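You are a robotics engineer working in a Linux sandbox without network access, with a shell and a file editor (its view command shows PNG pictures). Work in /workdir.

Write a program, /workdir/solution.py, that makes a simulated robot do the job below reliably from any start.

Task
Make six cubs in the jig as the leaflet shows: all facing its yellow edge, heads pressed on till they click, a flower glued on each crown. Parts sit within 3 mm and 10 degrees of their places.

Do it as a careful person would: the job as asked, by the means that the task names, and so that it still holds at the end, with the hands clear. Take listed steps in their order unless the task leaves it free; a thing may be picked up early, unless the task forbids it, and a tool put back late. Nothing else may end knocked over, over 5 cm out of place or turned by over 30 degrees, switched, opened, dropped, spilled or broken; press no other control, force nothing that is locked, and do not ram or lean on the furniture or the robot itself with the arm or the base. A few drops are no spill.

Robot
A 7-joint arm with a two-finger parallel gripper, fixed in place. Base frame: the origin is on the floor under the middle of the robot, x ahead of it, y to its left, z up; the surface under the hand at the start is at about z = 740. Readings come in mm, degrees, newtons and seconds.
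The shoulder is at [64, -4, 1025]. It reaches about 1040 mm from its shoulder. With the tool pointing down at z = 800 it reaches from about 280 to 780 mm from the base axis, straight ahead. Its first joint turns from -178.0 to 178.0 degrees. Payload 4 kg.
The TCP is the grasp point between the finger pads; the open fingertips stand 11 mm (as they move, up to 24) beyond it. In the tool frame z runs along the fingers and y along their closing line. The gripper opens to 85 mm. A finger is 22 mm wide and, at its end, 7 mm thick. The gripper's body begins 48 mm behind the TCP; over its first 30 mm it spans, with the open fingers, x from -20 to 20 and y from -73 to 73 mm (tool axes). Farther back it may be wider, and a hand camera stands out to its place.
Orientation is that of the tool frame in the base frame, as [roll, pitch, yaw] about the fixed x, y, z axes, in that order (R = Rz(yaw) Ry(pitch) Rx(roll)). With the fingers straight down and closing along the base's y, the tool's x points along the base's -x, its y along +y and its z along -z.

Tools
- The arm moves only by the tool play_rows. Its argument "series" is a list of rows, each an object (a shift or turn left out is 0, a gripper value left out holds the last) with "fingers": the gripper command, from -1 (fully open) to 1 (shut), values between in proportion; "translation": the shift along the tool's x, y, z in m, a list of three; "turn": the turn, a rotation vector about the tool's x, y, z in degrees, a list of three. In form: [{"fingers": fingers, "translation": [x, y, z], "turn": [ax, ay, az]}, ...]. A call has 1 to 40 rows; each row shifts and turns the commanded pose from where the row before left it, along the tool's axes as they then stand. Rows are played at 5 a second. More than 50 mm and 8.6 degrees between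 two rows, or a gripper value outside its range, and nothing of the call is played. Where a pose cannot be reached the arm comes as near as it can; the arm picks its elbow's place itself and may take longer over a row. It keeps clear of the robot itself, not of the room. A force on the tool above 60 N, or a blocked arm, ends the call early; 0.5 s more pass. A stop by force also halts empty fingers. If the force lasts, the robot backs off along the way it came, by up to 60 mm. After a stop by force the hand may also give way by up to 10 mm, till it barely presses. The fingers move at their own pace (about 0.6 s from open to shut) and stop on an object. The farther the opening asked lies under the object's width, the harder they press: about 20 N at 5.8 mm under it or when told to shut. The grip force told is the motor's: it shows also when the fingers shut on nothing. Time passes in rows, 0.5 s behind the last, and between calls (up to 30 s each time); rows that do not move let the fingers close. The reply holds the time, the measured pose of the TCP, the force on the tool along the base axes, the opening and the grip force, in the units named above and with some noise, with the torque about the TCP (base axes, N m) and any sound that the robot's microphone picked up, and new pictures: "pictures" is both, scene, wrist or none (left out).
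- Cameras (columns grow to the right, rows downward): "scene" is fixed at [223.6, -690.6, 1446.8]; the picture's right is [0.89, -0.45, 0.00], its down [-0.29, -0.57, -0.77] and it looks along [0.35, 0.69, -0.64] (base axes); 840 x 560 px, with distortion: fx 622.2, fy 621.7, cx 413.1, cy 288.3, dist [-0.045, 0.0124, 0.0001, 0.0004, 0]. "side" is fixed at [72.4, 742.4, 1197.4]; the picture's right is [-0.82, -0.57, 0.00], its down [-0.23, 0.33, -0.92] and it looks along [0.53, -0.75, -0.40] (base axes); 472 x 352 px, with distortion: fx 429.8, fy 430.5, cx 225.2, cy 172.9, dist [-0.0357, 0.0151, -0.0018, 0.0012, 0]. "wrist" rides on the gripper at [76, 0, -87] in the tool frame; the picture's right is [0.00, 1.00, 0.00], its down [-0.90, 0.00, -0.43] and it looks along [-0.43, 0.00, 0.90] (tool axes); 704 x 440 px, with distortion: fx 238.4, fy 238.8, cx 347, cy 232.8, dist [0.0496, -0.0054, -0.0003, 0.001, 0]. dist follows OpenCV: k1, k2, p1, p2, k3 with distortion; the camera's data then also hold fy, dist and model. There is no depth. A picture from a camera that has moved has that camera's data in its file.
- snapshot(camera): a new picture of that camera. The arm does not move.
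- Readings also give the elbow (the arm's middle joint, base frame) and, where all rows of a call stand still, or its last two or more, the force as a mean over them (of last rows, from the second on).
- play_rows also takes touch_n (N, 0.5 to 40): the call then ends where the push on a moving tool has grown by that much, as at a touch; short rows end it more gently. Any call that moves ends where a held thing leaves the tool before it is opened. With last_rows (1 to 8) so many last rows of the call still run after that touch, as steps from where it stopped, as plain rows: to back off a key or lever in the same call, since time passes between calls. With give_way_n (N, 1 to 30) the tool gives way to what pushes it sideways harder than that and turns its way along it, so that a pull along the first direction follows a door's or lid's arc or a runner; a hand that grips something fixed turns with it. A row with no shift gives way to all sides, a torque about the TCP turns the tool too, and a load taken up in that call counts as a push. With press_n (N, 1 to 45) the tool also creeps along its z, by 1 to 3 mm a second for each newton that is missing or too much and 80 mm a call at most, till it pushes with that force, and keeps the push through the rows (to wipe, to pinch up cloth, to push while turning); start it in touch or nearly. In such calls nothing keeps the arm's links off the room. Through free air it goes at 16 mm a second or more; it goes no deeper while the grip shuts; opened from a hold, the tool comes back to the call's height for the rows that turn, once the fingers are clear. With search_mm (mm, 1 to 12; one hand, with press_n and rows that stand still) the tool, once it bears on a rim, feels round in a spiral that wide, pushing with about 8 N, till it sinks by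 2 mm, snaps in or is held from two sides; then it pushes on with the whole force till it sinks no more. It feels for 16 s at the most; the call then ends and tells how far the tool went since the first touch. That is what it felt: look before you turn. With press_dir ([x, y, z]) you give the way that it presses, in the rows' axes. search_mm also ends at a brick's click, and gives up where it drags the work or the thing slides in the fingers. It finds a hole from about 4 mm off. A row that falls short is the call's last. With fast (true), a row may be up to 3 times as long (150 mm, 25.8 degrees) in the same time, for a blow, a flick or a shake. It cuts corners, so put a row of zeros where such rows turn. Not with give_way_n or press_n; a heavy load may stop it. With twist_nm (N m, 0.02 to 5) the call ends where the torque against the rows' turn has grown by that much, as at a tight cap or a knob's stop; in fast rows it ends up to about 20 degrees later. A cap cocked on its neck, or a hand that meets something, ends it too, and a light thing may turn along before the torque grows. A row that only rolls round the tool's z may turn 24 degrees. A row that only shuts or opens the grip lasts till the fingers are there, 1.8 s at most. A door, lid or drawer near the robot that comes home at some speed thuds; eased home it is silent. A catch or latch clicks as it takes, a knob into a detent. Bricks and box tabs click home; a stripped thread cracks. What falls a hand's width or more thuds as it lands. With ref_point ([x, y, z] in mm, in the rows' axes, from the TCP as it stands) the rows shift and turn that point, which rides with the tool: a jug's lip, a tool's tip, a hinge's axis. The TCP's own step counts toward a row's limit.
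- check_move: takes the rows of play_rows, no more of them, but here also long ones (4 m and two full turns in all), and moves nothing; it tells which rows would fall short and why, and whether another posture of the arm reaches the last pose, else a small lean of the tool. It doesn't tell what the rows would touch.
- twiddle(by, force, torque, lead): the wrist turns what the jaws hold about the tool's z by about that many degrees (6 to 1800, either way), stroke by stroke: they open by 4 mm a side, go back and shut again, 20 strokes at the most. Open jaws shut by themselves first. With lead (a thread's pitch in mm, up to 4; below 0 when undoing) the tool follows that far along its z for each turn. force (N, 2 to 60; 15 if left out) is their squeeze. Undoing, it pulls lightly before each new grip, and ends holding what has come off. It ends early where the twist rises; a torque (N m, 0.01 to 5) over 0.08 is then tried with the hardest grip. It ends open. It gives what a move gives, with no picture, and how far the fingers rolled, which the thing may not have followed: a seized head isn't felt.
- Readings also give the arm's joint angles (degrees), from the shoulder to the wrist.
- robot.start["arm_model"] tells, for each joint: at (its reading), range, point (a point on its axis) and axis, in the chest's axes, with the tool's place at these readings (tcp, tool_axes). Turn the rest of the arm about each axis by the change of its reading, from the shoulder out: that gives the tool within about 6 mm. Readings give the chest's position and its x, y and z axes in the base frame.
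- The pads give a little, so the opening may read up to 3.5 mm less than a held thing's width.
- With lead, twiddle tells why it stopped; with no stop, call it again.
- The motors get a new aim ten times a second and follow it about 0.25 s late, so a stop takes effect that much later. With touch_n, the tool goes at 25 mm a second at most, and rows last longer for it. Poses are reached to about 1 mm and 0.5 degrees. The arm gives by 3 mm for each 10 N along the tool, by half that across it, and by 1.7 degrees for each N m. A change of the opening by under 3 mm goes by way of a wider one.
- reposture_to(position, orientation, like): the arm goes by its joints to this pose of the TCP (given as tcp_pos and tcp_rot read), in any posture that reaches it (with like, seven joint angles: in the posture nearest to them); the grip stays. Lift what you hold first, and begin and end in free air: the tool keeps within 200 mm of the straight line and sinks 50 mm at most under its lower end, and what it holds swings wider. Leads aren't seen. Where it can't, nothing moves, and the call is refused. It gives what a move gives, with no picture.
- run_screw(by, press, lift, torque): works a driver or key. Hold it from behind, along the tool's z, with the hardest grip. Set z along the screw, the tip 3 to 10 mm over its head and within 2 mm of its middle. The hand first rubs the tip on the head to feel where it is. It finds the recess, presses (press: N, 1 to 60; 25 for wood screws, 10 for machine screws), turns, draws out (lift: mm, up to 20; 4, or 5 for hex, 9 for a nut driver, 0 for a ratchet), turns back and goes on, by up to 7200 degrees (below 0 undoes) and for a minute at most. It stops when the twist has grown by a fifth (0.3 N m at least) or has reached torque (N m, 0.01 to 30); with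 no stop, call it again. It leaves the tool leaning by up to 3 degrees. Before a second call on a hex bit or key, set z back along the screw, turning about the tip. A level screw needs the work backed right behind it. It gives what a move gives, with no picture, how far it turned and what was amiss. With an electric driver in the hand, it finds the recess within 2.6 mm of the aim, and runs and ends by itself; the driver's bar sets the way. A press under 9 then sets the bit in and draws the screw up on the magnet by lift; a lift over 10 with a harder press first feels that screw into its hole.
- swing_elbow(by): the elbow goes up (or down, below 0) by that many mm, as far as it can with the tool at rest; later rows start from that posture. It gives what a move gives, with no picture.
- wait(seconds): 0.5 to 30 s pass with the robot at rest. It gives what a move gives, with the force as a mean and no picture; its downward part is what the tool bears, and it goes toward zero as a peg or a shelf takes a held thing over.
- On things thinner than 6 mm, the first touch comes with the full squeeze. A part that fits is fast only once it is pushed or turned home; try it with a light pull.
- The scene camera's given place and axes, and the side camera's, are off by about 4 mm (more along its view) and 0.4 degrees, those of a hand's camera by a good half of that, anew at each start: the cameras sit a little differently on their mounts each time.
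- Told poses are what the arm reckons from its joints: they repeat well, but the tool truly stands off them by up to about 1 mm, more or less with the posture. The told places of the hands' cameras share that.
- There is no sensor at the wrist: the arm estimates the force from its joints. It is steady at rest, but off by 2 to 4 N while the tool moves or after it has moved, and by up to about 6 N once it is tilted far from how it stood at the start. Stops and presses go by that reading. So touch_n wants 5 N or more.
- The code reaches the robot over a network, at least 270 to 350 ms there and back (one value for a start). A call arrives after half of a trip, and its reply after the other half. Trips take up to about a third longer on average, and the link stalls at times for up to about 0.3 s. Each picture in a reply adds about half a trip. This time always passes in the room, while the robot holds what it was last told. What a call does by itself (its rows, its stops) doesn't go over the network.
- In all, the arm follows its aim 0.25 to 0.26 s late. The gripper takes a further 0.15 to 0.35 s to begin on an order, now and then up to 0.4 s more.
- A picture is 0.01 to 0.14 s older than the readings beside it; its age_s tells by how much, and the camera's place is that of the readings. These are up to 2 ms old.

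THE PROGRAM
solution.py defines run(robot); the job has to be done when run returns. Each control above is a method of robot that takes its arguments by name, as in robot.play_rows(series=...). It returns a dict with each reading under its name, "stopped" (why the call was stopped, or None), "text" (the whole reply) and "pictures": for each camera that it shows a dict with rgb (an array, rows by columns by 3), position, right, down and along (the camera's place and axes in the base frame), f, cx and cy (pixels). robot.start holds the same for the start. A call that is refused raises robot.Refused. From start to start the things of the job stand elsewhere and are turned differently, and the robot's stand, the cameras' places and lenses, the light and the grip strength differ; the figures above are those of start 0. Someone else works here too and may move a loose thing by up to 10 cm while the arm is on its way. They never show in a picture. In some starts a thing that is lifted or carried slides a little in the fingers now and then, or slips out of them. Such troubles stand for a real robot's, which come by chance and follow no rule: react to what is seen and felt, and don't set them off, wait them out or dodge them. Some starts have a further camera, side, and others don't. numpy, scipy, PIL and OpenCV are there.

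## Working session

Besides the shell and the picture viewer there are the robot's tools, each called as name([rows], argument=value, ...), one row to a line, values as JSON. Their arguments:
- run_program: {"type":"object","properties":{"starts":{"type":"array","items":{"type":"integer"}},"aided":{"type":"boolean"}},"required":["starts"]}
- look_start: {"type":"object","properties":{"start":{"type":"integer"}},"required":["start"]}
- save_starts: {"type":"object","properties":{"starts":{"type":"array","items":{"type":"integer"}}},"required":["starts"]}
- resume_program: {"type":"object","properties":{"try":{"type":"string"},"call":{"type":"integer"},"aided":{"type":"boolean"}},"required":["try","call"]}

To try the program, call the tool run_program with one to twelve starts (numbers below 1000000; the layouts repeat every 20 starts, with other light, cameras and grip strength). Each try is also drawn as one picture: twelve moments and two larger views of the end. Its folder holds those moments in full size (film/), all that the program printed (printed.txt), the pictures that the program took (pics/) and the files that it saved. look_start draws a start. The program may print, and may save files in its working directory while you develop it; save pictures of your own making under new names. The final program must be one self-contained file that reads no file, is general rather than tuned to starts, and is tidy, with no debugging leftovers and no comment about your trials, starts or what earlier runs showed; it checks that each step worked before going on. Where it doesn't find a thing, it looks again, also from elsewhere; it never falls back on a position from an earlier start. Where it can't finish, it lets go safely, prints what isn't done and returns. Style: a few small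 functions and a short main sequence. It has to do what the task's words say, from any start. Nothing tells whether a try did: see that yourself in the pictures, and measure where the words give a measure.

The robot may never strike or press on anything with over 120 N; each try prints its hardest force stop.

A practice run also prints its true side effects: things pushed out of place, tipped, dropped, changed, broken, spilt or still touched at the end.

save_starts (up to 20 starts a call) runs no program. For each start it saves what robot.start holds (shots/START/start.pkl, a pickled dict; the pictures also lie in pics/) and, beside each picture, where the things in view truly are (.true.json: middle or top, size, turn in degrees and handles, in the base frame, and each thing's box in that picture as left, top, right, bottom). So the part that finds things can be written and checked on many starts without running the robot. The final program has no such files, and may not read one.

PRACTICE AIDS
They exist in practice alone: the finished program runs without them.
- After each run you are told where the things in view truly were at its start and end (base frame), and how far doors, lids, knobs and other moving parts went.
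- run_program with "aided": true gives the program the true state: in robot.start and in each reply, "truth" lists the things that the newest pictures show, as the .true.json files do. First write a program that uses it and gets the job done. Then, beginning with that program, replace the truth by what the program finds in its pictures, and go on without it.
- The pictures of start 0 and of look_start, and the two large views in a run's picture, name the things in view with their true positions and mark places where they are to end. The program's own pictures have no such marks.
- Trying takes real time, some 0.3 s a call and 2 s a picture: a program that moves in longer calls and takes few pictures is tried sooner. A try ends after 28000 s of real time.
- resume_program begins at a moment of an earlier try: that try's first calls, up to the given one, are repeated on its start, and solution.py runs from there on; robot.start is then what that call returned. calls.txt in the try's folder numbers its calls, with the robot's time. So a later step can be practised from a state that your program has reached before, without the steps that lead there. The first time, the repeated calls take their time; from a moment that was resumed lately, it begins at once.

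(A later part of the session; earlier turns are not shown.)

```bash
cd /workdir/dev; sed -n 380,720p sol.py
```

```text
        spots = patch @ about_z(yaw).as_matrix()
        frames = abs(abs(spots[:, :, None] - POCKETS).max(axis=3).min(axis=2) - 15) < 4
        pattern = (frames / frames.sum() - ~frames / (~frames).sum()).astype(np.float32)
        _, score, _, (column, row) = cv2.minMaxLoc(cv2.matchTemplate(blue, pattern, cv2.TM_CCORR))
        if score > best:
            best, jig = score, Pose(grid[row + len(patch) // 2, column + len(patch) // 2], about_z(yaw))
    if jig is None:
        return None
    sides = [jig.apply(level_grid([x, 0, -5], (6, 80), 2).reshape(-1, 3))[None] for x in (60, -60)]
    front, back = (seen_anywhere(views, "yellow", side).mean() for side in sides)
    return Pose(jig.place, about_z(jig.yaw + 180 * (back > front)))


def calibrate(views, jig):
    """Fit the camera's mount and the jig's pose to the blue frames as seen from several sides."""
    sights = []
    for view in views:
        blue = view.colour("blue")
        for pocket in POCKETS:
            spot = jig.apply(pocket)
            for _ in range(3):
                grid = level_grid(spot, 27, 0.5)
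                share = view.sample(blue, grid) + 1e-6
                spot = np.tensordot(share, grid, 2) / share.sum()
            if view.sample(view.clear, grid).mean() > 0.97 and share.mean() > 0.08:
                sights.append((view, pocket, view.project(spot)))

    def moved(guess):
        return jig.nudged([*guess[6:8], 0, 0, 0, guess[8]])

    def misfit(guess):
        for each in views:
            each.set_mount(guess[:6])
        errors = [each.project(moved(guess).apply(frame)) - pixel for each, frame, pixel in sights]
        return np.r_[np.ravel(errors) / 0.4, guess[:6] / [2, 2, 4, 0.25, 0.25, 0.25]]

    result = least_squares(misfit, np.zeros(9), loss="soft_l1")
    if len(sights) < 12 or np.median(abs(result.fun)) > 3:
        raise Setback("the jig's frames are not seen plainly")
    return result.x[:6], moved(result.x)


# ---------------------------------------------------------------- the arm

class Arm:
    def __init__(self, robot):
        self.robot, self.reply = robot, robot.start
        self.aim = self.pose        # the commanded pose, from which rows count

    @property
    def pose(self):
        return Pose(np.array(self.reply["tcp_pos"]), Rotation.from_euler("xyz", self.reply["tcp_rot"], degrees=True))

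    @property
    def width(self):
        return self.reply["width"]

    def call(self, control, aim, **arguments):
        try:
            self.reply = control(**arguments)
        except self.robot.Refused as refusal:
            raise Setback(f"the arm refused a move: {refusal}") from None
        short = any(name.startswith("out of reach") for name in self.reply)
        self.aim = self.pose if short or self.reply["stopped"] else aim
        if self.reply["stopped"] and "touch_n" not in arguments:
            raise Setback(self.reply["stopped"])
        if short and np.linalg.norm(aim.place - self.pose.place) > 3:
            raise Setback("a place is out of the arm's reach")

    def coordinates(self, pose):
        """Place and angles of a pose, with the yaw counted the way that the last joint can go."""
        roll, pitch, yaw = (pose.turn * pointing(0)).as_euler("xyz", degrees=True)
        twist = wrap(yaw - bearing(pose.place))
        if abs(twist) > 130:
            twist = wrap(twist - self.reply["joint angles"][6]) + self.reply["joint angles"][6]
        return np.r_[pose.place, roll, pitch, bearing(pose.place) + twist]

    def path(self, goals, step):
        """Poses on straight lines through the goals, from the commanded pose on."""
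        poses = [self.aim]
        for goal in goals:
            start, end = self.coordinates(poses[-1]), self.coordinates(goal)
            count = max(np.linalg.norm(end[:3] - start[:3]) / step, np.linalg.norm(end[3:] - start[3:]) / 8)
            poses += [Pose(point[:3], Rotation.from_euler("xyz", point[3:], degrees=True) * pointing(0))
                      for point in np.linspace(start, end, int(count) + 2)[1:]]
        return poses

    def move(self, *goals, width=None, step=45, rest=0, **options):
        """Go through the goals, then stand for so many rows."""
        poses = self.path(goals, step)
        poses += poses[-1:] * rest
        rows = [{"translation": (shift / 1000).tolist(), "turn": turn.as_rotvec(degrees=True).tolist()}
                for shift, turn in (before.inverse() * after for before, after in zip(poses, poses[1:]))]
        if width is not None:
            rows[0]["fingers"] = 1 - width / 42.5
        while len(rows) > 40:
            self.call(self.robot.play_rows, poses[30], series=rows[:30])
            rows, poses = rows[30:], poses[30:]
        self.call(self.robot.play_rows, poses[-1], series=rows, **options)

    def travel(self, goal, height=TRAVEL, **options):
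        """Go to a pose by way of a height that clears what is on the table, and not too near the shoulder."""
        if apart(self.aim.place, goal.place) < 25 and (self.aim.turn.inv() * goal.turn).magnitude() < 0.3:
            return self.move(goal, **options)
        way = [aloft(self.aim, height), aloft(goal, height), goal]
        if min(np.linalg.norm(pose.backed(WRIST).place - SHOULDER) for pose in self.path(way, 45)) < 255:
            way.insert(1, inboard((self.aim.place + goal.place) / 2))
        self.move(*way, **options)

    def feel(self, goal, force=6, step=10):
        """Go toward a pose till the tool touches something; gives how far above it the tool ended."""
        self.move(goal, step=step, touch_n=force)
        return self.pose.place[2] - goal.place[2]

    def close_in(self, goal, before):
        """Go to a pose just before a goal; gives the goal, moved against the amount by which the arm strays sideways."""
        self.move(before)
        return Pose(goal.place + (before.place - self.pose.place) * [1, 1, 0], goal.turn)

    def press(self, goal, force):
        """From a touch, bear down at a pose with about that force."""
        for _ in range(3):
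            missing = force - self.reply["wrist_force"][2]
            if missing > 1.5:
                self.move(goal.raised(self.aim.place[2] - goal.place[2] - missing / 1.8))

    def grip(self, width):
        self.call(self.robot.play_rows, self.aim, series=[{"fingers": 1 - width / 42.5}])

    def wait(self, seconds):
        self.call(self.robot.wait, self.aim, seconds=seconds)

    def reposture(self, pose, elbow=0):
        """Go to a pose by the joints, with the elbow swung sideways by that angle."""
        base = bearing(pose.place) + elbow / 3
        twist = wrap(pose.yaw - base) if not elbow else -158 * np.sign(elbow)
        self.call(self.robot.reposture_to, pose, position=pose.place.tolist(),
                  orientation=pose.turn.as_euler("xyz", degrees=True).tolist(),
                  like=[float(angle) for angle in (base, 35, elbow, 70, -elbow, 70, twist)])

    def straighten(self):
        """Get back to the plain posture if the elbow has sunk, or the wrist is flipped or near its stop."""
        _, _, elbow, _, roll, bend, twist = self.reply["joint angles"]
        if abs(elbow) > 65 or abs(roll) > 100 or bend < 0 or abs(twist) > 140:
            self.travel(Pose(inboard(self.aim.place).place, self.aim.turn))
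            self.reposture(inboard(self.aim.place))


def aloft(pose, height=TRAVEL):
    return pose.raised(max(height - pose.place[2], 0))


def inboard(place):
    """A tool pose high up in free air, on the way to a place."""
    return Pose(np.r_[place[:2] * np.clip(apart(place, 0), 420, 600) / apart(place, 0), 990], pointing(bearing(place)))


def stretch(place, turn):
    """How far a tool pose lies outside of what the arm reaches with ease: too far, too near, or with a straight wrist."""
    along = turn.apply(UP)
    wrist = place - WRIST * along - SHOULDER
    span, out = np.linalg.norm(wrist, axis=-1), apart(wrist, 0)
    cosine = np.clip((span ** 2 + FOREARM ** 2 - UPPER_ARM ** 2) / (2 * span * FOREARM), -1, 1)
    slope = np.arctan2(wrist[..., 2], out) - np.arccos(cosine)
    bend = (along * wrist)[..., :2].sum(axis=-1) / out * np.sin(slope) - along[..., 2] * np.cos(slope)
    return np.maximum(np.maximum(span - 712, 275 - span), np.maximum(20 - 100 * bend, 0))


def over(spot, height):
    """A tool pose that puts the camera above a spot, looking down on it."""
    for tilt in range(10, 41, 5):
        turn = pointing(bearing(spot), tilt)
        place = np.array([*spot[:2], height]) - turn.apply(CAMERA)
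        if not stretch(place, turn):
            return Pose(place, turn)
    out = np.clip(np.hypot(*place[:2]), 380, 850) / np.hypot(*place[:2])
    return Pose(place * [out, out, 1], pointing(bearing(spot), 10 if out > 1 else 40))


# ---------------------------------------------------------------- choosing a grip

def finger_points(kind):
    """Points on the ends of the open fingers and on the way that they close, in the tool's frame."""
    inner, outer, tip = kind.width / 2 + 2, kind.opening / 2 + 7.5, fingertip(kind.opening)
    return np.array([[x, side * y, tip - back] for x in np.linspace(-11, 11, 7) for side in (1, -1)
                     for back, wider in ((0, 0), (6, 0), (12, 7), (24, 11)) for y in np.linspace(inner, outer + wider, 4)])


def hand_spheres(kind):
    """Centres and radii of spheres that cover the hand behind its fingertips; the first four are on the fingers."""
    half = kind.opening / 2
    sides = [[0, side * y, z, r] for y, z, r in ((half + 6, 8, 12), (half + 18, -18, 17), (46, -55, 26)) for side in (1, -1)]
    return np.array(sides + [[0, 0, -75, 42], [0, 0, -125, 46], [0, 0, -180, 50], [76, 0, -95, 32]])


def clearance(obstacles, spheres, places, turns):
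    """For each of many tool poses: the least distance from the hand's spheres to the obstacles."""
    return (obstacles.query(placed(spheres[:, :3], places, turns), distance_upper_bound=75)[0] - spheres[:, 3]).min(axis=1)


def low_obstacles(part, floor):
    """Round a part: maps of the distance to rims and the like, and to other parts, each with the height that they reach."""
    view, grid = part.view, level_grid([*part.pose.place[:2], floor + 10], 80, 1)
    own = np.zeros(view.clear.shape, np.float32)
    for points, _ in part.kind.shape:
        cv2.fillConvexPoly(own, cv2.convexHull(view.project(part.pose.apply(points)).round().astype(np.int32)), 1)
    own = ndimage.binary_dilation(view.sample(own, grid) > 0.3, iterations=3)
    around = ndimage.binary_dilation(own, iterations=5) & ~own
    bare = view.sample(view.colour("green"), grid) > 0.5
    if bare[around].mean() < 0.3:
        light = view.sample(view.rgb[..., 1], grid)
        bare = ndimage.binary_opening(own | (light > 0.85 * np.median(light[around])), iterations=4)
    taken = ndimage.binary_opening(~bare & ~own & (view.sample(view.clear, grid) > 0.5))
    parts = ndimage.binary_opening(taken & (view.sample(view.colour("cub"), grid) > 0.5), iterations=3)
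    for mask, height in ((taken, 17), (parts, 38)):
        mask[0, 0] = True
        yield (ndimage.distance_transform_edt(~mask) - ndimage.distance_transform_edt(mask)).astype(np.float32), floor + height


def awkwardness(bench, kind, places, turns):
    """For each of many tool poses: a cost for being near things, hard to reach, or like one that has failed."""
    spheres, back = hand_spheres(kind), places - HOVER * turns.apply(UP)
    room = np.minimum(*(clearance(bench.tall, spheres, tcp, turns) for tcp in (places, back))) / 2 - 3
    room = np.minimum(room, clearance(bench.low, spheres[4:], places, turns))
    yaw = bearing(turns.apply([1, 0, 0]).T)
    twist = abs(wrap(yaw - bearing(places.T)))
    reach = stretch(places, turns) + stretch(back * [1, 1, 0] + TRAVEL * UP, turns)
    cost = np.maximum(4 - room, 0) ** 2 + (twist / 80) ** 2 + 1e4 * (twist > 128) + 100 * reach
    for other in bench.failed:
        cost += 30 * (apart(places, other.place) < 12) * (abs(wrap(yaw - other.yaw, 180)) < 15)
    return cost


def choose_grip(bench, part):
    """The best tool pose round a part, and whether the part can go to the jig as it is then held."""
    kind, place = part.kind, part.pose.place
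    angle, tilt, slide = each_of(np.arange(0, 360, 6), [0, 8, 16, 23, 30, 36, 45, 52, 60, -10, -20, -28, -36], [0, -3, 3, -6, 6, -8, 8])
    turn, slope = pointing(part.pose.yaw + angle, tilt), np.radians(abs(tilt))
    tips = place + about_z(part.pose.yaw + angle).apply([1, 0, 0]) * slide[:, None] + np.outer(kind.tips + 11 * np.sin(slope), UP)
    tcp = tips - fingertip(kind.width) * turn.apply(UP)
    shallow = (11 * np.cos(slope) - slide * np.sign(tilt)) * np.tan(slope)
    fingers, room = placed(finger_points(kind), tcp, turn), np.full(len(tcp), 99.0)
    for distance, top in low_obstacles(part, bench.floor(place)):
        free = pick(distance, np.clip(fingers[..., 1::-1] - place[1::-1] + 80, 0, 160))
        room = np.minimum(room, np.where(fingers[..., 2] < top, free, 99).min(axis=1))
    up_in_hand = turn.inv().apply(part.pose.turn.apply(UP))
    lean_left = off_vertical(placed(up_in_hand, np.zeros((len(TILTS), 3)), pointing(0, TILTS))).min(axis=0)
    suits = {"body": abs(wrap(bench.jig.yaw + angle)) < 115, "head": angle % 180 == 90, "flower": angle % 36 == 18}[kind.name]
    direct = suits & (tilt == 0) & (abs(slide) <= 3) & (part.pose.lean < 10)
    cost = (awkwardness(bench, kind, tcp, turn) + np.maximum(4 - room, 0) ** 2 + 8 * ~direct + 0.1 * abs(tilt) + 0.4 * lean_left
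            + 0.06 * slide ** 2 + (0.2 if kind.tips < -5 else 1.5) * shallow ** 2 + 4 * (kind.name == "flower") * ~suits)
    best = cost.argmin()
    return Pose(tcp[best], turn[best]), direct[best] and (room[best] > 2 or kind is not FLOWER)


def choose_release(bench):
    """The tool pose that puts the held part on a clear spot, as upright as can be, or else fit to be turned further."""
    kind, held = bench.held
    number, twist, tilt = each_of(range(len(bench.clearings)), [0, -45, 45, -70, 70, -90, 90, -110, 110], TILTS)
    spot = np.array(bench.clearings)[number]
    turn = pointing(bearing(spot.T) + twist, tilt)
    lowest = placed(held.apply(surface(kind)), 0 * spot, turn)[..., 2].min(axis=1)
    tcp = spot - turn.apply(held.place) * [1, 1, 0] - np.outer(lowest, UP)
    up = turn.apply(held.turn.apply(UP))
    outward = abs((up * spot)[:, :2].sum(axis=1)) / apart(spot, 0)
    best = (awkwardness(bench, kind, tcp, turn) + off_vertical(up) + 20 * outward + number).argmin()
    return Pose(tcp[best], turn[best])


# ---------------------------------------------------------------- the work

class Bench:
    """The arm at its table, with what it has found out there."""

    def __init__(self, robot):
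        self.arm = Arm(robot)
        self.tint, self.mount, self.table = (0, 0), np.zeros(6), TABLE
        self.jig = self.stand = self.leaflet = self.clearings = self.tall = self.low = None
        self.views, self.surveys = [], 0
        self.spots = {}             # kind's name: where loose ones were seen
        self.failed = []            # tool poses in which taking or setting down was begun but not ended
        self.target = None          # where the held part is bound for
        self.held = None            # the kind and the pose in the tool's frame of what the fingers hold
        self.built = {}             # (kind's name, pocket's number): the part
        self.dabbed = {}            # pocket's number: the time of its last dab

    def look(self, pose=None, **options):
        if pose is None:
            self.arm.move(rest=1, pictures="wrist")
        else:
            self.arm.travel(pose, rest=2, pictures="wrist", **options)
        return View(self.arm.reply, self.tint, self.mount)

    # -- finding things

    def survey(self):
        """Look over the whole table, each time from other places than the time before."""
        self.surveys += 1
        lanes = ((430, 0), (620, 20)) if self.surveys % 2 else ((380, 0), (640, 28))
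        stops = [-420, -140, 140, 420] if self.surveys % 2 else [-450, -225, 0, 225, 450]
        self.arm.straighten()
        self.views = [self.look(Pose(np.array([x, side * y, 1000.0]), pointing(0, tilt)), width=85)
                      for (x, tilt), side in zip(lanes, (1, -1)) for y in stops]
        self.spots = {}

    def map_table(self):
        """From the last survey: the table with the low things on it, clear spots near the jig, and the leaflet."""
        grid = level_grid([600, 0, self.table], (400, 600), 4)
        green = seen_on_average(self.views, "green", grid)
        regions, _ = ndimage.label(green > 0.7)
        room = 4 * ndimage.distance_transform_edt(regions == np.bincount(regions[regions > 0]).argmax())
        merit = (abs(apart(grid, 0) - 520) < 110) * (np.minimum(room, 75) - apart(grid, self.jig.place) / 20 + 99)
        self.low, self.clearings = cKDTree((grid + np.multiply.outer(room == 0, 28 * UP)).reshape(-1, 3)), []
        for _ in range(3):
            self.clearings.append(grid.reshape(-1, 3)[merit.argmax()])
            merit *= apart(grid, self.clearings[-1]) > 70
        behind = (apart(grid, self.jig.apply([-400, 0, 0])) < 280) & (grid[..., 0] > self.jig.place[0] + 200)
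        leaflet = ndimage.binary_opening((green < 0.1) & behind, np.ones((12, 40)))
        foot = grid[leaflet & (np.cumsum(leaflet, axis=0) == 1)]
        self.leaflet = np.vstack([grid[leaflet] + 15 * UP] + [foot + [0.45 * z, 0, z] for z in range(0, 260, 8)])
        self.map_tall()

    def map_tall(self):
        """Points on all that the hand has to keep clear of."""
        points = [self.leaflet, self.jig.place] + [part.pose.apply(surface(part.kind)) for part in self.built.values()]
        if self.stand:
            points += [self.stand.apply(level_grid([0, 0, z], (15, 24), 6).reshape(-1, 3)) for z in range(10, 125, 8)]
        self.tall = cKDTree(np.vstack(points))

    def get_bearings(self):
        """Find the jig, feel the table's height, calibrate the camera and find the glue."""
        self.arm.reposture(Pose(np.array([430, -300, 1000.0]), pointing(0)))
        self.tint = (0, 0)
        self.survey()
        self.tint = colour_cast(self.views)
        for view in self.views:
            view.tint = self.tint
        self.jig = find_jig(self.views, self.table)
        if self.jig is None:
            raise Setback("the jig is not in sight")
        self.map_table()
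```

```bash
cd /workdir/dev; sed -n 720,1100p sol.py; cat mk.py tail.py x4.py
```

```text
        self.map_table()
        touch = Pose(self.clearings[0] + fingertip(0) * UP, pointing(0))
        self.arm.travel(touch.raised(20), width=0)
        miss = self.arm.feel(touch.raised(-12)) - 12
        if abs(miss) > 10:
            raise Setback("the table is not felt where it is seen")
        self.table, self.jig = self.table + miss, self.jig.raised(miss)
        close = [self.look(Pose(self.jig.place + pointing(yaw).apply([-20, 0, -height]), pointing(yaw)), width=85)
                 for yaw, height in ((-90, 75), (0, 90), (90, 75))]
        self.mount, self.jig = calibrate(self.views + close, self.jig)
        self.find_stand()
        self.map_table()

    def find_stand(self):
        for spot in patches(self.views, [("dark", 30, 55)], level_grid([650, 0, self.table + 12], (280, 520), 2))[:4]:
            view = self.look(over(spot - [90, 0, 0], self.table + 330), width=85)
            starts = [Pose(spot + [x, 0, -12], about_z(yaw)) for yaw in range(-45, 46, 15) for x in (-7, 7)]
            pose, share = best_fit(STAND, [view], starts, [9, 9, 0.5, 0.01, 0.01, 15], reaches=(9, 7, 5, 3, 2, 1.5))
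            if share > 0.22:
                self.stand = pose
                return
        raise Setback("the glue is not in sight")

    def floor(self, spot):
        """The height of what a part rests on at a spot."""
        return self.table + BOARD * (abs((spot - self.jig.place) @ self.jig.turn.as_matrix()[:, :2]) < [72, 107]).all(axis=-1)

    def loose_spots(self, kind, views, centre, reach):
        """Where the views show something like a part that is not yet built in: the places of its middle, if it stands."""
        grid = level_grid(centre, reach, 2)
        grid[..., 2] = self.floor(grid) + 2 + kind.rise
        return [spot for spot in patches(views, kind.marks, grid) if self.tall.query(spot)[0] > 8 and apart(spot, 0) < 1000
                and all(apart(spot, part.pose.place) > 17 for part in self.built.values())]

    def examine(self, kind, spot):
        """Look down on a spot; gives the part of that kind at or near it, or None. Toppled, only a body shows a shirt."""
        for _ in range(2):
            view = self.look(over(spot, self.table + 270), width=85)
            near = self.loose_spots(kind, [view], spot, 130)
            if not near:
                return None
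            spot, aimed = min(near, key=lambda other: apart(other, spot)), spot
            if apart(spot, aimed) < 30:
                break
        part = standing(kind, spot, view)
        if not part and (view.sample(view.colour("shirt"), level_grid(spot, 13, 1)).mean() > 0.01) == (kind is BODY):
            return lying(kind, spot - kind.rise * UP, [view] + self.look_round(spot))
        return part

    def look_round(self, spot):
        """Two slanting views of a spot, as far apart as the arm can take them."""
        twist, tilt = each_of(np.arange(-100, 101, 20), [-10, 0, 10, 20, 30])
        turns = pointing(bearing(spot) + twist, tilt)
        places = spot - 90 * turns.apply(UP)
        cost = awkwardness(self, BOTTLE, places, turns) + 0.1 * tilt
        return [self.look(Pose(places[best], turns[best])) for best in ((cost + side * twist / 15).argmin() for side in (1, -1))]

    def find(self, kind):
        """A loose part of a kind from the spots that the survey shows, any on the jig first; a new survey when they run out."""
        self.arm.straighten()
        for _ in range(3):
            if not self.views:
                self.survey()
                self.find_stand()
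                self.map_table()
            if kind.name not in self.spots:
                left = sum(name == kind.name for name, _ in self.missing())
                seen = self.loose_spots(kind, self.views, [580, 0, 0], (380, 660))
                self.spots[kind.name] = sorted(seen[:left + 2], key=lambda spot: -spot[2])
            spots = self.spots[kind.name]
            while spots:
                if part := self.examine(kind, spots[0]):
                    spots[:] = [part.pose.place] + [spot for spot in spots[1:] if apart(spot, part.pose.place) > 15]
                    return part
                spots.pop(0)
            self.views = []
        raise Setback(f"no loose {kind.name} is in sight")

    # -- handling parts

    def take(self, part, hand):
        """Look again from close by, grip the part and lift it. A flower is so flat that the fingers feel for the floor."""
        kind, arm = part.kind, self.arm
        self.failed.append(hand)
        view = self.look(aloft(hand.backed(HOVER), hand.place[2] + 45), width=kind.opening)
        pose, share = fit(kind.shape, [part.view, view], part.pose, [2, 2, 3, 0.01, 0.01, 5])
        if share < 0.55 * part.share:
            raise Setback(f"the {kind.name} is no longer where it was")
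        hand = pose * part.pose.inverse() * hand
        flat = kind.name == "flower" and abs(pose.lean - 90) > 60 and pose.place[2] < self.table + 30
        goal = arm.close_in(hand, hand.raised(32))
        early = arm.feel(goal.raised(-7 * flat)) - 7 * flat
        if early > 3.5:
            raise Setback(f"something is in the way round the {kind.name}")
        if flat:
            pose = pose.raised(early)
            arm.move(hand.raised(early + 1))
        arm.grip(0)
        if not kind.width - 3 < arm.width < kind.opening - 4:
            raise Setback(f"the fingers missed the {kind.name}")
        self.failed.pop()
        place, turn = arm.pose.inverse() * pose
        self.held = kind, Pose(place * [1, 0, 1], turn)
        self.spots[kind.name] = [spot for spot in self.spots.get(kind.name, []) if apart(spot, pose.place) > 15]
        arm.move(arm.aim.raised(25), step=10)

    def carry(self, hand, **options):
        """Bring the held thing to a tool pose, no higher than it takes to clear what stands on the way."""
        kind, held = self.held
        load = held.apply(surface(kind)[::7])
        centres, radii = np.hsplit(np.vstack([hand_spheres(kind), np.c_[load, np.zeros(len(load))]]), [3])
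        way = np.array([pose.apply(centres) - pose.place[2] * UP for pose in self.arm.path([hand], 12)])
        height = self.table + 42 - (way[..., 2] - radii.T).min()
        while height < TRAVEL + 40 and (self.tall.query(way + height * UP, distance_upper_bound=70)[0] - radii.T).min() < 12:
            height += 8
        self.arm.travel(hand, height, step=35, **options)

    def see_held(self):
        """From the newest picture: how the held thing sits in the fingers."""
        kind, held = self.held
        view, pose = View(self.arm.reply, self.tint, self.mount), self.arm.pose * held
        if kind is BOTTLE:
            starts = [pose * Pose(np.array([0.4 * lean, 0, 0]), Rotation.from_euler("y", lean, degrees=True))
                      for lean in range(-10, 11, 5)]
            pose, share = best_fit(kind.shape, [view], starts, [3, 2, 1.5, 4, 5, 6], reaches=(6, 4, 3, 2, 1.5, 1.5))
        else:
            doubt = [2, 2, 1, 0.5, 4, 1] if kind is HEAD else [2, 2, 0.3, 0.5, 0.5, 5]
            pose, share = fit(kind.shape, [view], pose, doubt, axes=self.arm.pose.turn.as_matrix())
        if self.arm.width < kind.width - 3 or share < 0.14:
            raise Setback(f"the {kind.name} is not in the fingers as it was")
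        self.held = kind, self.arm.pose.inverse() * pose

    def line_up(self, target, gap):
        """Bring the held part over its target, look at it and come down to a gap; gives the tool pose that puts it there."""
        self.target = target
        self.carry((target * self.held[1].inverse()).raised(gap + 15), rest=2, pictures="wrist")
        self.see_held()
        hand = target * self.held[1].inverse()
        return self.arm.close_in(hand, hand.raised(gap))

    def let_go(self):
        """Open the fingers, draw back and look."""
        self.arm.grip(self.arm.width + 11)
        self.held = self.target = None
        return self.look(self.arm.aim.backed(40), step=20)

    def set_down(self):
        """Put the held part on a clear spot, as upright as the hand can turn it."""
        kind, held = self.held
        hand = choose_release(self)
        self.failed.append(hand)
        self.carry(hand.raised(25))
        if self.arm.feel(hand.raised(-8), force=5, step=4) > 18:
            raise Setback("the spot is not clear")
        self.failed.pop()
        self.spots[kind.name].insert(0, (hand * held).place)
        self.let_go()

    def fetch(self, kind):
        """A part and a grip on it that suits the jig. One that has toppled or stands awkwardly is first put on a clear spot."""
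        for _ in range(8):
            part = self.find(kind)
            hand, direct = choose_grip(self, part)
            if direct:
                return part, hand
            self.take(part, hand)
            self.set_down()
        raise Setback(f"no good grip on a {kind.name}")

    def leave(self, kind, pocket, target):
        """Let go of a part and note it as built in; tells whether it is seen to sit in its place."""
        self.built[kind.name, pocket] = Part(kind, target, None, 0)
        self.map_tall()
        starts = [target, Pose(target.place, about_z(target.yaw + 180))]
        for look in (self.let_go, lambda: self.look(over(target.place, self.table + 250), width=85)):
            pose, share = best_fit(kind.shape, [look()], starts, [3, 3, 0.3, 0.5, 0.5, 8])
            if share > 0.22 and apart(pose.place, target.place) < 2.5 and abs(wrap(pose.yaw - target.yaw, kind.symmetry)) < 8:
                self.built[kind.name, pocket] = Part(kind, Pose(pose.place, about_z(pose.yaw)), None, share)
                return True
        return False

    def add_body(self, pocket):
        target = Pose(self.jig.apply(POCKETS[pocket] + [-1, 0, BOARD - FRAMES + BODY.rise]), self.jig.turn)
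        self.take(*self.fetch(BODY))
        hand = self.line_up(target, 12)
        if self.arm.feel(hand.raised(-2), force=5) > 8:
            self.views = []
            raise Setback("the body does not go into its pocket")
        if not self.leave(BODY, pocket, target):
            del self.built["body", pocket]
            self.map_tall()
            self.spots["body"].insert(0, target.place)
            raise Setback("the body does not sit as it should")

    def add_head(self, pocket):
        target = Pose(np.r_[self.built["body", pocket].pose.place[:2], self.table + BOARD + NECK], self.jig.turn)
        self.take(*self.fetch(HEAD))
        hand = self.line_up(target, 14)
        for depth in (3, 7):
            self.arm.feel(hand.raised(-depth), force=10, step=2.5)
            if "snap" in str(self.arm.reply.get("heard")):
                return self.leave(HEAD, pocket, target)
        raise Setback("the head did not click")

    # -- glue

    def take_bottle(self):
        """Grip the bottle by its narrow sides, with the camera on the side of its label, and lift it out."""
        arm = self.arm
        grip = Pose(BOTTLE.rise * UP, pointing(180, -27)).backed(12)
        front = (self.stand * grip).backed(170)
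        arm.travel(Pose(front.place, pointing(bearing(front.place), 15)), width=BOTTLE.opening)
        arm.reposture(front, elbow=45 if wrap(self.stand.yaw - bearing(self.stand.place)) > 5 else -45)
        view = self.look((self.stand * grip).backed(HOVER))
        stand, share = fit(STAND, [view], self.stand, [5, 5, 0.3, 0.01, 0.01, 5], reaches=(9, 6, 4, 2.5, 1.5))
        if share < 0.25:
            self.views = []
            raise Setback("the glue is no longer where it was")
        self.stand = stand
        if arm.feel(stand * grip) > 2.5:
            raise Setback("something is in the way round the bottle")
        arm.grip(32)
        if not BOTTLE.width - 3 < arm.width < BOTTLE.width + 4:
            raise Setback("the fingers missed the bottle")
        self.held = BOTTLE, arm.pose.inverse() * stand.raised(BOTTLE.rise)
        arm.move(arm.aim.raised(90), step=15)

    def return_bottle(self):
        arm = self.arm
        self.look(self.stand.raised(BOTTLE.rise + 90) * self.held[1].inverse(), height=self.table + 205)
        self.see_held()
        hand = self.stand.raised(BOTTLE.rise) * self.held[1].inverse()
        arm.move(hand.raised(45))
        if arm.feel(hand.raised(-2), force=5) > 10:
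            raise Setback("the bottle does not go into its stand")
        arm.grip(BOTTLE.opening)
        self.held = None
        arm.move(arm.aim.backed(170))

    def dab(self, pocket, crown):
        """Take the bottle, touch a crown with its nozzle and put it back."""
        arm = self.arm
        self.take_bottle()
        turn = pointing(bearing(crown) + np.copysign(165, arm.reply["joint angles"][6]), -27)

        def nozzle_at(height):
            return Pose(crown + height * UP - turn.apply(self.held[1].apply(NOZZLE)), turn)

        self.look(nozzle_at(40), height=self.table + 205)
        self.see_held()
        goal = arm.close_in(nozzle_at(-6), nozzle_at(8))
        self.dabbed[pocket] = arm.reply["time_s"]
        if abs(arm.feel(goal, force=5, step=2.5) - 6) > 4.5:
            raise Setback("the nozzle did not meet the crown")
        self.return_bottle()

    def add_flower(self, pocket):
        """Dab the crown, press a flower on and hold it; it has stuck if the head follows a light pull."""
        arm, head = self.arm, self.built["head", pocket].pose
        crown = head.place + CROWN * UP
        part, hand = self.fetch(FLOWER)
        if arm.reply["time_s"] > self.dabbed.get(pocket, -FRESH) + FRESH:
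            self.dab(pocket, crown)
            arm.reposture(inboard(hand.place))
        self.take(part, hand)
        yaw = self.jig.yaw + 72 * round(wrap((arm.pose * self.held[1]).yaw - arm.pose.yaw - self.jig.yaw) / 72)
        target = Pose(crown + FLOWER.rise * UP, about_z(yaw))
        hand = self.line_up(target, 9)
        for _ in range(2):
            arm.feel(hand.raised(-5), force=5)
            arm.press(hand, 10)
            arm.wait(HOLD)
            before, _ = fit(HEAD.shape, [self.look(hand)], head, [1, 1, 1, 0.01, 0.01, 1])
            after, _ = fit(HEAD.shape, [self.look(hand.raised(4))], before.raised(2), [0.05, 0.05, 5, 0.01, 0.01, 0.01])
            if after.place[2] - before.place[2] > 1.8:
                arm.feel(hand.raised(-1), force=5)
                return self.leave(FLOWER, pocket, target)
        del self.dabbed[pocket]
        raise Setback("the flower did not stick")

    # -- the order of things

    def missing(self):
        return [(kind.name, pocket) for kind in (BODY, HEAD, FLOWER) for pocket in range(len(POCKETS))
                if (kind.name, pocket) not in self.built]

    def add_next(self):
        name, pocket = self.missing()[0]
        if self.spots and name not in self.spots:
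            self.views = []
        {"body": self.add_body, "head": self.add_head, "flower": self.add_flower}[name](pocket)

    def clear_target(self, kind, held):
        """A part that slipped out on its way may have come to rest just where it was bound for; take it off again."""
        target, self.target = self.target, None
        if part := standing(kind, target.place, self.look(over(target.place, self.table + 270), width=85)):
            pose = Pose(part.pose.place, about_z(target.yaw + wrap(part.pose.yaw - target.yaw, kind.symmetry)))
            self.take(part._replace(pose=pose), pose * held.inverse())

    def recover(self):
        """Put away what is held, and rise. If it has slipped out, the table has to be surveyed again."""
        arm = self.arm
        arm.wait(0.5)
        if self.held and arm.width < self.held[0].width - 3:
            lost, self.held, self.views = self.held, None, []
            arm.grip(10)
            if self.target:
                self.clear_target(*lost)
        if self.held:
            self.return_bottle() if self.held[0] is BOTTLE else self.set_down()
        arm.grip(min(arm.width + 6, 85))
        arm.move(aloft(arm.aim.backed(HOVER)), step=25)

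    def give_up(self):
        """Lower what is held till it touches, and let go of it there."""
        if self.held:
            self.arm.feel(Pose(np.r_[self.arm.aim.place[:2], self.table], self.arm.aim.turn), force=5)
            self.let_go()


def attempt(bench, step):
    """Try a step till it works; gives what went wrong last, or None."""
    trouble = None
    for _ in range(10):
        try:
            if trouble:
                bench.recover()
            return step()
        except Setback as setback:
            trouble = setback
    return trouble


def run(robot):
    bench = Bench(robot)
    trouble = attempt(bench, bench.get_bearings)
    while bench.missing() and not trouble:
        trouble = attempt(bench, bench.add_next)
    if attempt(bench, bench.recover):
        with suppress(Setback):
            bench.give_up()
    for (name, pocket), part in bench.built.items():
        if not part.share:
            print(f"The {name} in place {pocket + 1} is fixed on, but does not seem to sit right.")
    if trouble:
        print(f"Stopped: {trouble}. Not done:", ", ".join(f"{name} {pocket + 1}" for name, pocket in bench.missing()))
import sys
s=open('/workdir/dev/sol.py').read()
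if 'final' not in sys.argv: s+=open('/workdir/dev/tail.py').read()
for f in sys.argv[1:]:
    if f.endswith('.py'): s+=open('/workdir/dev/'+f).read()
open('/workdir/solution.py','w').write(s)


# ================================================================ DEBUG TAIL (development only)
import pickle as _pickle, traceback as _tb, sys as _sys, os as _os, time as _time
np.set_printoptions(suppress=True, precision=1, linewidth=220)
_f = open('dbg.txt', 'w'); _S = dict(n=0, t=0, crops=[], log=[], truth=[], sheet=0)
def _say(*a): print(*a, file=_f, flush=True)
_KN = {'stopped','text','time_s','tcp_pos','tcp_rot','wrist_force','wrist_torque','width','gripper_force','joint angles','elbow','chest position','chest axes','truth','pictures','arm_model',"joints allow a turn about the tool's z of"}
class _Robot:
    def __init__(s, r): s._r = r; s.start = r.start; s.Refused = r.Refused
    def __getattr__(s, name):
        def call(**k):
            try: r = getattr(s._r, name)(**k)
            except s._r.Refused as e:
                _say('  REFUSED', name, e); print('REFUSED', name, str(e)[:150]); raise
            _S['n'] += 1; _S['t'] = r.get('time_s', 0)
            if name == 'check_move': return r
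            fr = _sys._getframe(1); st = []
            while fr and fr.f_code.co_name not in ('run', 'attempt'):
                if not fr.f_code.co_name.startswith('_') and fr.f_code.co_name not in ('call', 'move', 'travel', '<listcomp>'): st.append(fr.f_code.co_name)
                fr = fr.f_back
            _say(f"{_S['n']} t{r['time_s']:.0f} {'<'.join(st[:3])} n{len(k.get('series', []))}", np.array(r['tcp_pos']), np.array(r['tcp_rot']).round(), 'F', np.array(r['wrist_force']).round(), 'w', r['width'], r['gripper_force'], 'q', [int(x) for x in r['joint angles']], ('STOP' if 'as much as was asked' in r['stopped'] else r['stopped'][:60]) if r['stopped'] else '', {a: b for a, b in r.items() if a not in _KN and a != 'mean force' and not a.startswith('stopped')} or '')
            _watch(r)
            if r.get('pictures'):
                _S['truth'] = r.get('truth', [])
                d = {a: b for a, b in r.items() if a not in ('arm_model', 'pictures')}
                d['pictures'] = {c: {**p, 'rgb': cv2.imencode('.png', p['rgb'])[1]} for c, p in r['pictures'].items()}
                d['n'] = _S['n']; d['where'] = st
                with open('pics.pkl', 'ab') as g: _pickle.dump(d, g)
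            return r
        return call
def _watch(r):
    T = Pose(np.array(r['tcp_pos']), Rotation.from_euler('xyz', r['tcp_rot'], degrees=True))
    if r['gripper_force'] > 3 and r['width'] > 3:
        for t in r.get('truth', []):
            p = T.inverse().apply(t['centre'])
            if np.linalg.norm(p - [0, 0, 22]) < 18: _say('      held', t['name'][-4:], p, 'tilt', t['tilt'], 'rel yaw', round(wrap(t['yaw'] - 90 - T.yaw)))
    if r.get('heard') and 'snap' not in str(r['heard']): print(f"{_S['n']}: heard", r['heard'])
_cg = choose_grip
def choose_grip(bench, part):
    table = bench.floor(part.pose.place); hand, direct = _cg(bench, part); c = part.pose.place; g = level_grid([*c[:2], table + 10], 80, 1)
    im = cv2.resize(part.view.sample(part.view.rgb[:, :, ::-1].copy(), g).astype(np.uint8), (322, 322), interpolation=cv2.INTER_CUBIC)
    for (d, _), col in zip(low_obstacles(part, table), ((0, 0, 255), (255, 0, 0))):
        cv2.drawContours(im, cv2.findContours((cv2.resize(d, (322, 322)) < 0).astype(np.uint8), cv2.RETR_LIST, cv2.CHAIN_APPROX_NONE)[0], -1, col, 1)
    for p in hand.apply(finger_points(part.kind)):
        if p[2] < table + 38: cv2.circle(im, (int((p[1] - c[1] + 80.5) * 2), int((p[0] - c[0] + 80.5) * 2)), 1, (0, 255, 255) if p[2] < table + 17 else (255, 160, 0), -1)
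    im = im[51:271, 51:271].copy(); cv2.putText(im, f"{_S['n']} t{180 - hand.lean:.0f} {'D' if direct else ''}", (2, 14), 0, .5, (0, 0, 0), 2)
    _G.append(im); c = _G + [im * 0] * (-len(_G) % 8); cv2.imwrite('grips.jpg', np.vstack([np.hstack(c[i:i + 8]) for i in range(0, len(c), 8)]))
    return hand, direct
_G = []
def _flush():
    c = _S['crops']
    if c:
        while len(c) % 10: c.append(c[0] * 0)
        cv2.imwrite(f"fit_{_S['sheet']}.jpg", np.vstack([np.hstack(c[i:i + 10]) for i in range(0, len(c), 10)])); _S['sheet'] += 1; _S['crops'] = []
def _report(shape, views, res, who):
    pose, share = res; v = views[-1]; allp = np.vstack([p for p, _ in shape]); c = pose.apply(allp.mean(0)); rad = np.linalg.norm(allp - allp.mean(0), axis=1).max() + 9
    u = v.project(c); k = 90 / (rad * v.focal[0] / np.linalg.norm(c - v.origin)); M = np.array([[k, 0, 90 - k * u[0]], [0, k, 90 - k * u[1]]])
    im = cv2.warpAffine(v.rgb[:, :, ::-1].astype(np.uint8), M, (180, 180), flags=cv2.INTER_CUBIC)
    for p in v.project(pose.apply(outline(shape, pose, v)[0]))[::2]: cv2.circle(im, tuple(int(x) for x in np.clip((M @ [*p, 1]) * 8, -9999, 9999)), 5, (0, 0, 255), -1, cv2.LINE_AA, 3)
    cv2.putText(im, f"{_S['n']} {who} {share:.2f}", (2, 12), 0, .42, (255, 0, 0)); _S['crops'].append(im)
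    if len(_S['crops']) >= 60: _flush()
    name = next((K.name for K in (BODY, HEAD, FLOWER, BOTTLE, *TOPPLED.values()) if K.shape is shape), 'glue'); T = [t for t in _S['truth'] if name in t['name'] and apart(t['centre'], pose.place) < 20]; tr = ''
    if T:
        t = min(T, key=lambda t: np.linalg.norm(t['centre'] - pose.place))
        tr = f"| true {t['centre']} yaw {wrap(t['yaw'] - 90):.0f} tilt {t['tilt']} err {pose.apply([0 if name == 'flower' else 1.1, 0, 0]) - t['centre']} {wrap(pose.yaw - t['yaw'] + 90, 72 if name == 'flower' else 360):.0f}"
    _say(f"    fit {who} {name} {pose.place} yaw {pose.yaw:.1f} lean {pose.lean:.1f} share {share:.2f} {tr}")
_fit, _best = fit, best_fit
def fit(shape, views, *a, **k):
    r = _fit(shape, views, *a, **k); who = _sys._getframe(1).f_code.co_name
    if not who.startswith('<'): _report(shape, views, r, who)
    return r
def best_fit(shape, views, *a, **k):
    r = _best(shape, views, *a, **k); _report(shape, views, r, _sys._getframe(1).f_code.co_name); return r
def _wrapf(name):
    g = globals()[name]
    def w(*a, **k):
        r = g(*a, **k); _say('   ', name, [(x.place, round(x.yaw, 1), round(180 - x.lean)) if isinstance(x, Pose) else x for x in (r if type(r) is tuple else [r])]); return r
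    globals()[name] = w
for _n in ('choose_grip', 'choose_release', 'calibrate', 'colour_cast', 'find_jig'): _wrapf(_n)
_ly = lying
def lying(kind, *a):
    r = _ly(kind, *a); _say('    LYING', kind.name, r and (r.pose.place, round(r.pose.lean), round(r.share, 2))); return r
def _init(s, *a):
    Exception.__init__(s, *a); _say('  SETBACK', *a); print(f"{_S['n']}:", str(a[0])[:70])
Setback.__init__ = _init
_run = run
def run(robot):
    t = _time.time()
    try: _run(_Robot(robot))
    except Exception: _say(_tb.format_exc()); print(_tb.format_exc()[-600:])
    _flush(); print('calls', _S['n'], 'time', _S['t'], 'real', round(_time.time() - t))

# ---- practice drops
import builtins as _b
def print(*a, **k): _b.print(*a, file=_f, flush=True)
_carry, _move = Bench.carry, Arm.move
_R = {}
def _c(self, hand, **o):
    rng = _R.setdefault('rng', np.random.default_rng(int(abs(self.jig.place[1]) * 100)))
    if self.target and rng.random() < 0.3: self.arm.sabotage = min(rng.uniform(0.1, 1.25), 1); _R['kind'] = self.held[0].name
    return _carry(self, hand, **o)
def _m(self, *goals, **o):
    f, self.sabotage = getattr(self, 'sabotage', None), None
    if f is None: return _move(self, *goals, **o)
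    poses = self.path(goals, o.get('step', 45)); poses += poses[-1:] * 3
    k = int(f * (len(poses) - 5)); poses = poses[:k + 5]
    rows = [{"translation": (s / 1000).tolist(), "turn": t.as_rotvec(degrees=True).tolist()} for s, t in (a.inverse() * b for a, b in zip(poses, poses[1:]))]
    rows[k]['fingers'] = 1 - (self.width + 8) / 42.5
    self.call(self.robot.play_rows, poses[-1], series=rows[:40])
    self.wait(1); self.grip(0)
    _say('DROP', _R['kind'], round(f, 2), self.pose.place)
    raise Setback('dropped')
Bench.carry, Arm.move = _c, _m
```

```bash
cd /workdir; ls; ls -d runs/* tries/* 2>/dev/null | tail -12; cat dev/f.sh; cat dev/ed.py; sed -n 1,60p dev/t6.py
```

```text
dev
pics
runs
shots
solution.py
start0
runs/023_start17
runs/024_start17
runs/025_start0
runs/025_start1
runs/025_start19
runs/025_start2
runs/025_start3
runs/025_start4
runs/025_start5
runs/025_start6
runs/025_start8
runs/025_start9
#!/bin/bash
awk -v a=$2 -v b=$3 '/^[0-9]+ t/{n=$1} n>=a&&n<=b' /workdir/runs/$1/dbg.txt | sed -E 's/np.float64//g; s/np\.//g; s/array//g; s/ q \[[^]]*\]//; s/ +/ /g; s/<add_next//; s/\[ /[/g; s/\.( |\])/\1/g' | cut -c1-${4:-170}
s=open('/workdir/dev/sol.py').read()
def rep(a,b,n=1):
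    global s
    assert s.count(a)>=1,a
    s=s.replace(a,b) if n==0 else s.replace(a,b,n)
def between(a,b,new):
    global s
    i=s.index(a); j=s.index(b,i); s=s[:i]+new+s[j:]
def save(): open('/workdir/dev/sol.py','w').write(s)
from bt import *
from ds import crop
def setup(run):
    D=load(run); V=[View(D[n],(0,0),np.zeros(6)) for n in range(2,10)]; tint=colour_cast(V)
    for v in V: v.tint=tint
    close=[View(d,tint,np.zeros(6)) for d in D.values() if d['where'][:2]==['look','get_bearings']]
    mount,jig=calibrate(V+close,find_jig(V,740)); return D,tint,mount,jig
if __name__=='__main__':
    D,tint,mount,jig=setup('021_start8'); c=np.array([632,-44,764.]); ims=[]
    ns=[n for n in D if n>125 and D[n]['where'][:2]==['look','survey']][:18]
    for n in ns:
        v=View(D[n],tint,mount)
        if v.sample(v.clear,c[None,None])[0,0]<1 or apart(v.origin,c)>260: continue
        ims.append(crop(v,c,240,70)); v.rgb=np.dstack([v.colour('cub')*255]*3); ims.append(crop(v,c,240,70))
    grid(ims,'a.png',6)
    print([ (t['centre'],t['tilt'],t['yaw']) for t in D[ns[2]]['truth'] if apart(t['centre'],c)<5])
```

```bash
cd /workdir; for d in $(ls -d */025* | head -12); do echo == $d; grep -E "LYING flower|choose_grip|choose_release" $d/dbg.txt | grep -A2 "LYING flower" | cut -c1-150 | head -14; done 2>/dev/null | head -120
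```

```text
== runs/025_start0
== runs/025_start1
    LYING flower (array([762. , -69.2, 743.6]), 34, np.float64(0.36))
    choose_grip [(array([766.7, -69.4, 764.8]), np.float64(-2.3), 8), np.False_]
    LYING flower (array([762.6, -69.2, 745.3]), 0, np.float64(0.42))
    choose_grip [(array([767.3, -69. , 766.3]), np.float64(2.5), 8), np.False_]
    choose_grip [(array([767.1, -68.8, 766.8]), np.float64(3.6), 8), np.False_]
== runs/025_start19
== runs/025_start2
== runs/025_start3
    LYING flower (array([528.5,   9.9, 758.7]), 0, np.float64(0.51))
    choose_grip [(array([528.4,  11.4, 780.5]), np.float64(90.8), 16), np.False_]
    choose_release [(array([420.3,  41.2, 765.7]), np.float64(75.4), 16)]
    LYING flower (array([419.5,  39.7, 744.3]), 179, np.float64(0.68))
    choose_grip [(array([419.2,  33.7, 766.2]), np.float64(-93.5), 36), np.False_]
    choose_release [(array([417.8,  63.4, 753.5]), np.float64(-84.6), 60)]
    LYING flower (array([421.5,  28.8, 744.4]), 179, np.float64(0.72))
    choose_grip [(array([420.9,  34.8, 766.2]), np.float64(95.7), 36), np.False_]
    choose_release [(array([417.8,  63.4, 753.1]), np.float64(-84.6), 60)]
    LYING flower (array([417.6,  19.9, 744.6]), 180, np.float64(0.69))
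    choose_grip [(array([420.9,  14.8, 766.4]), np.float64(-56.9), 36), np.False_]
    choose_release [(array([417.8,  63.5, 753.4]), np.float64(-84.6), 60)]
    LYING flower (array([424.3,  22.2, 744.6]), 180, np.float64(0.74))
    choose_grip [(array([426.8,  27.7, 766.4]), np.float64(64.7), 36), np.False_]
== runs/025_start4
== runs/025_start5
== runs/025_start6
== runs/025_start8
    LYING flower (array([590.8,  18.9, 764.5]), 87, np.float64(0.4))
    choose_grip [(array([590.8,  21.9, 784.4]), np.float64(89.4), 0), np.False_]
    choose_release [(array([418.3, -26.5, 759.6]), np.float64(68.4), 60)]
--
    LYING flower (array([648.9, -29.2, 746. ]), 15, np.float64(0.54))
    choose_grip [(array([656.8, -28.3, 765.9]), np.float64(6.6), 0), np.False_]
    choose_release [(array([424.8, -14.5, 765.3]), np.float64(-71.6), 15)]
== runs/025_start9
    LYING flower (array([ 491.6, -132.8,  744. ]), 179, np.float64(0.68))
    choose_grip [(array([ 485.6, -132.9,  763.9]), np.float64(1.0), 0), np.False_]
    choose_release [(array([ 416. , -101.2,  753.3]), np.float64(79.2), 60)]
    LYING flower (array([426.6, -65.9, 744.3]), 180, np.float64(0.73))
    choose_grip [(array([429.1, -60.4, 766.1]), np.float64(66.3), 36), np.False_]
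    choose_release [(array([ 415.6, -103. ,  752.9]), np.float64(79.2), 60)]
    LYING flower (array([422. , -69.7, 744.3]), 179, np.float64(0.77))
    choose_grip [(array([422.9, -63.7, 766.1]), np.float64(81.2), 36), np.False_]
    choose_release [(array([ 415.7, -102.7,  753.4]), np.float64(79.2), 60)]
    LYING flower (array([424.3, -62.2, 744.5]), 179, np.float64(0.74))
    choose_grip [(array([428.1, -57.5, 766.3]), np.float64(51.1), 36), np.False_]
    choose_release [(array([ 415.6, -103. ,  753.3]), np.float64(79.2), 60)]
    LYING flower (array([422.5, -63.2, 744.2]), 179, np.float64(0.69))
    choose_grip [(array([424.9, -68.8, 766.1]), np.float64(-67.0), 36), np.False_]
```

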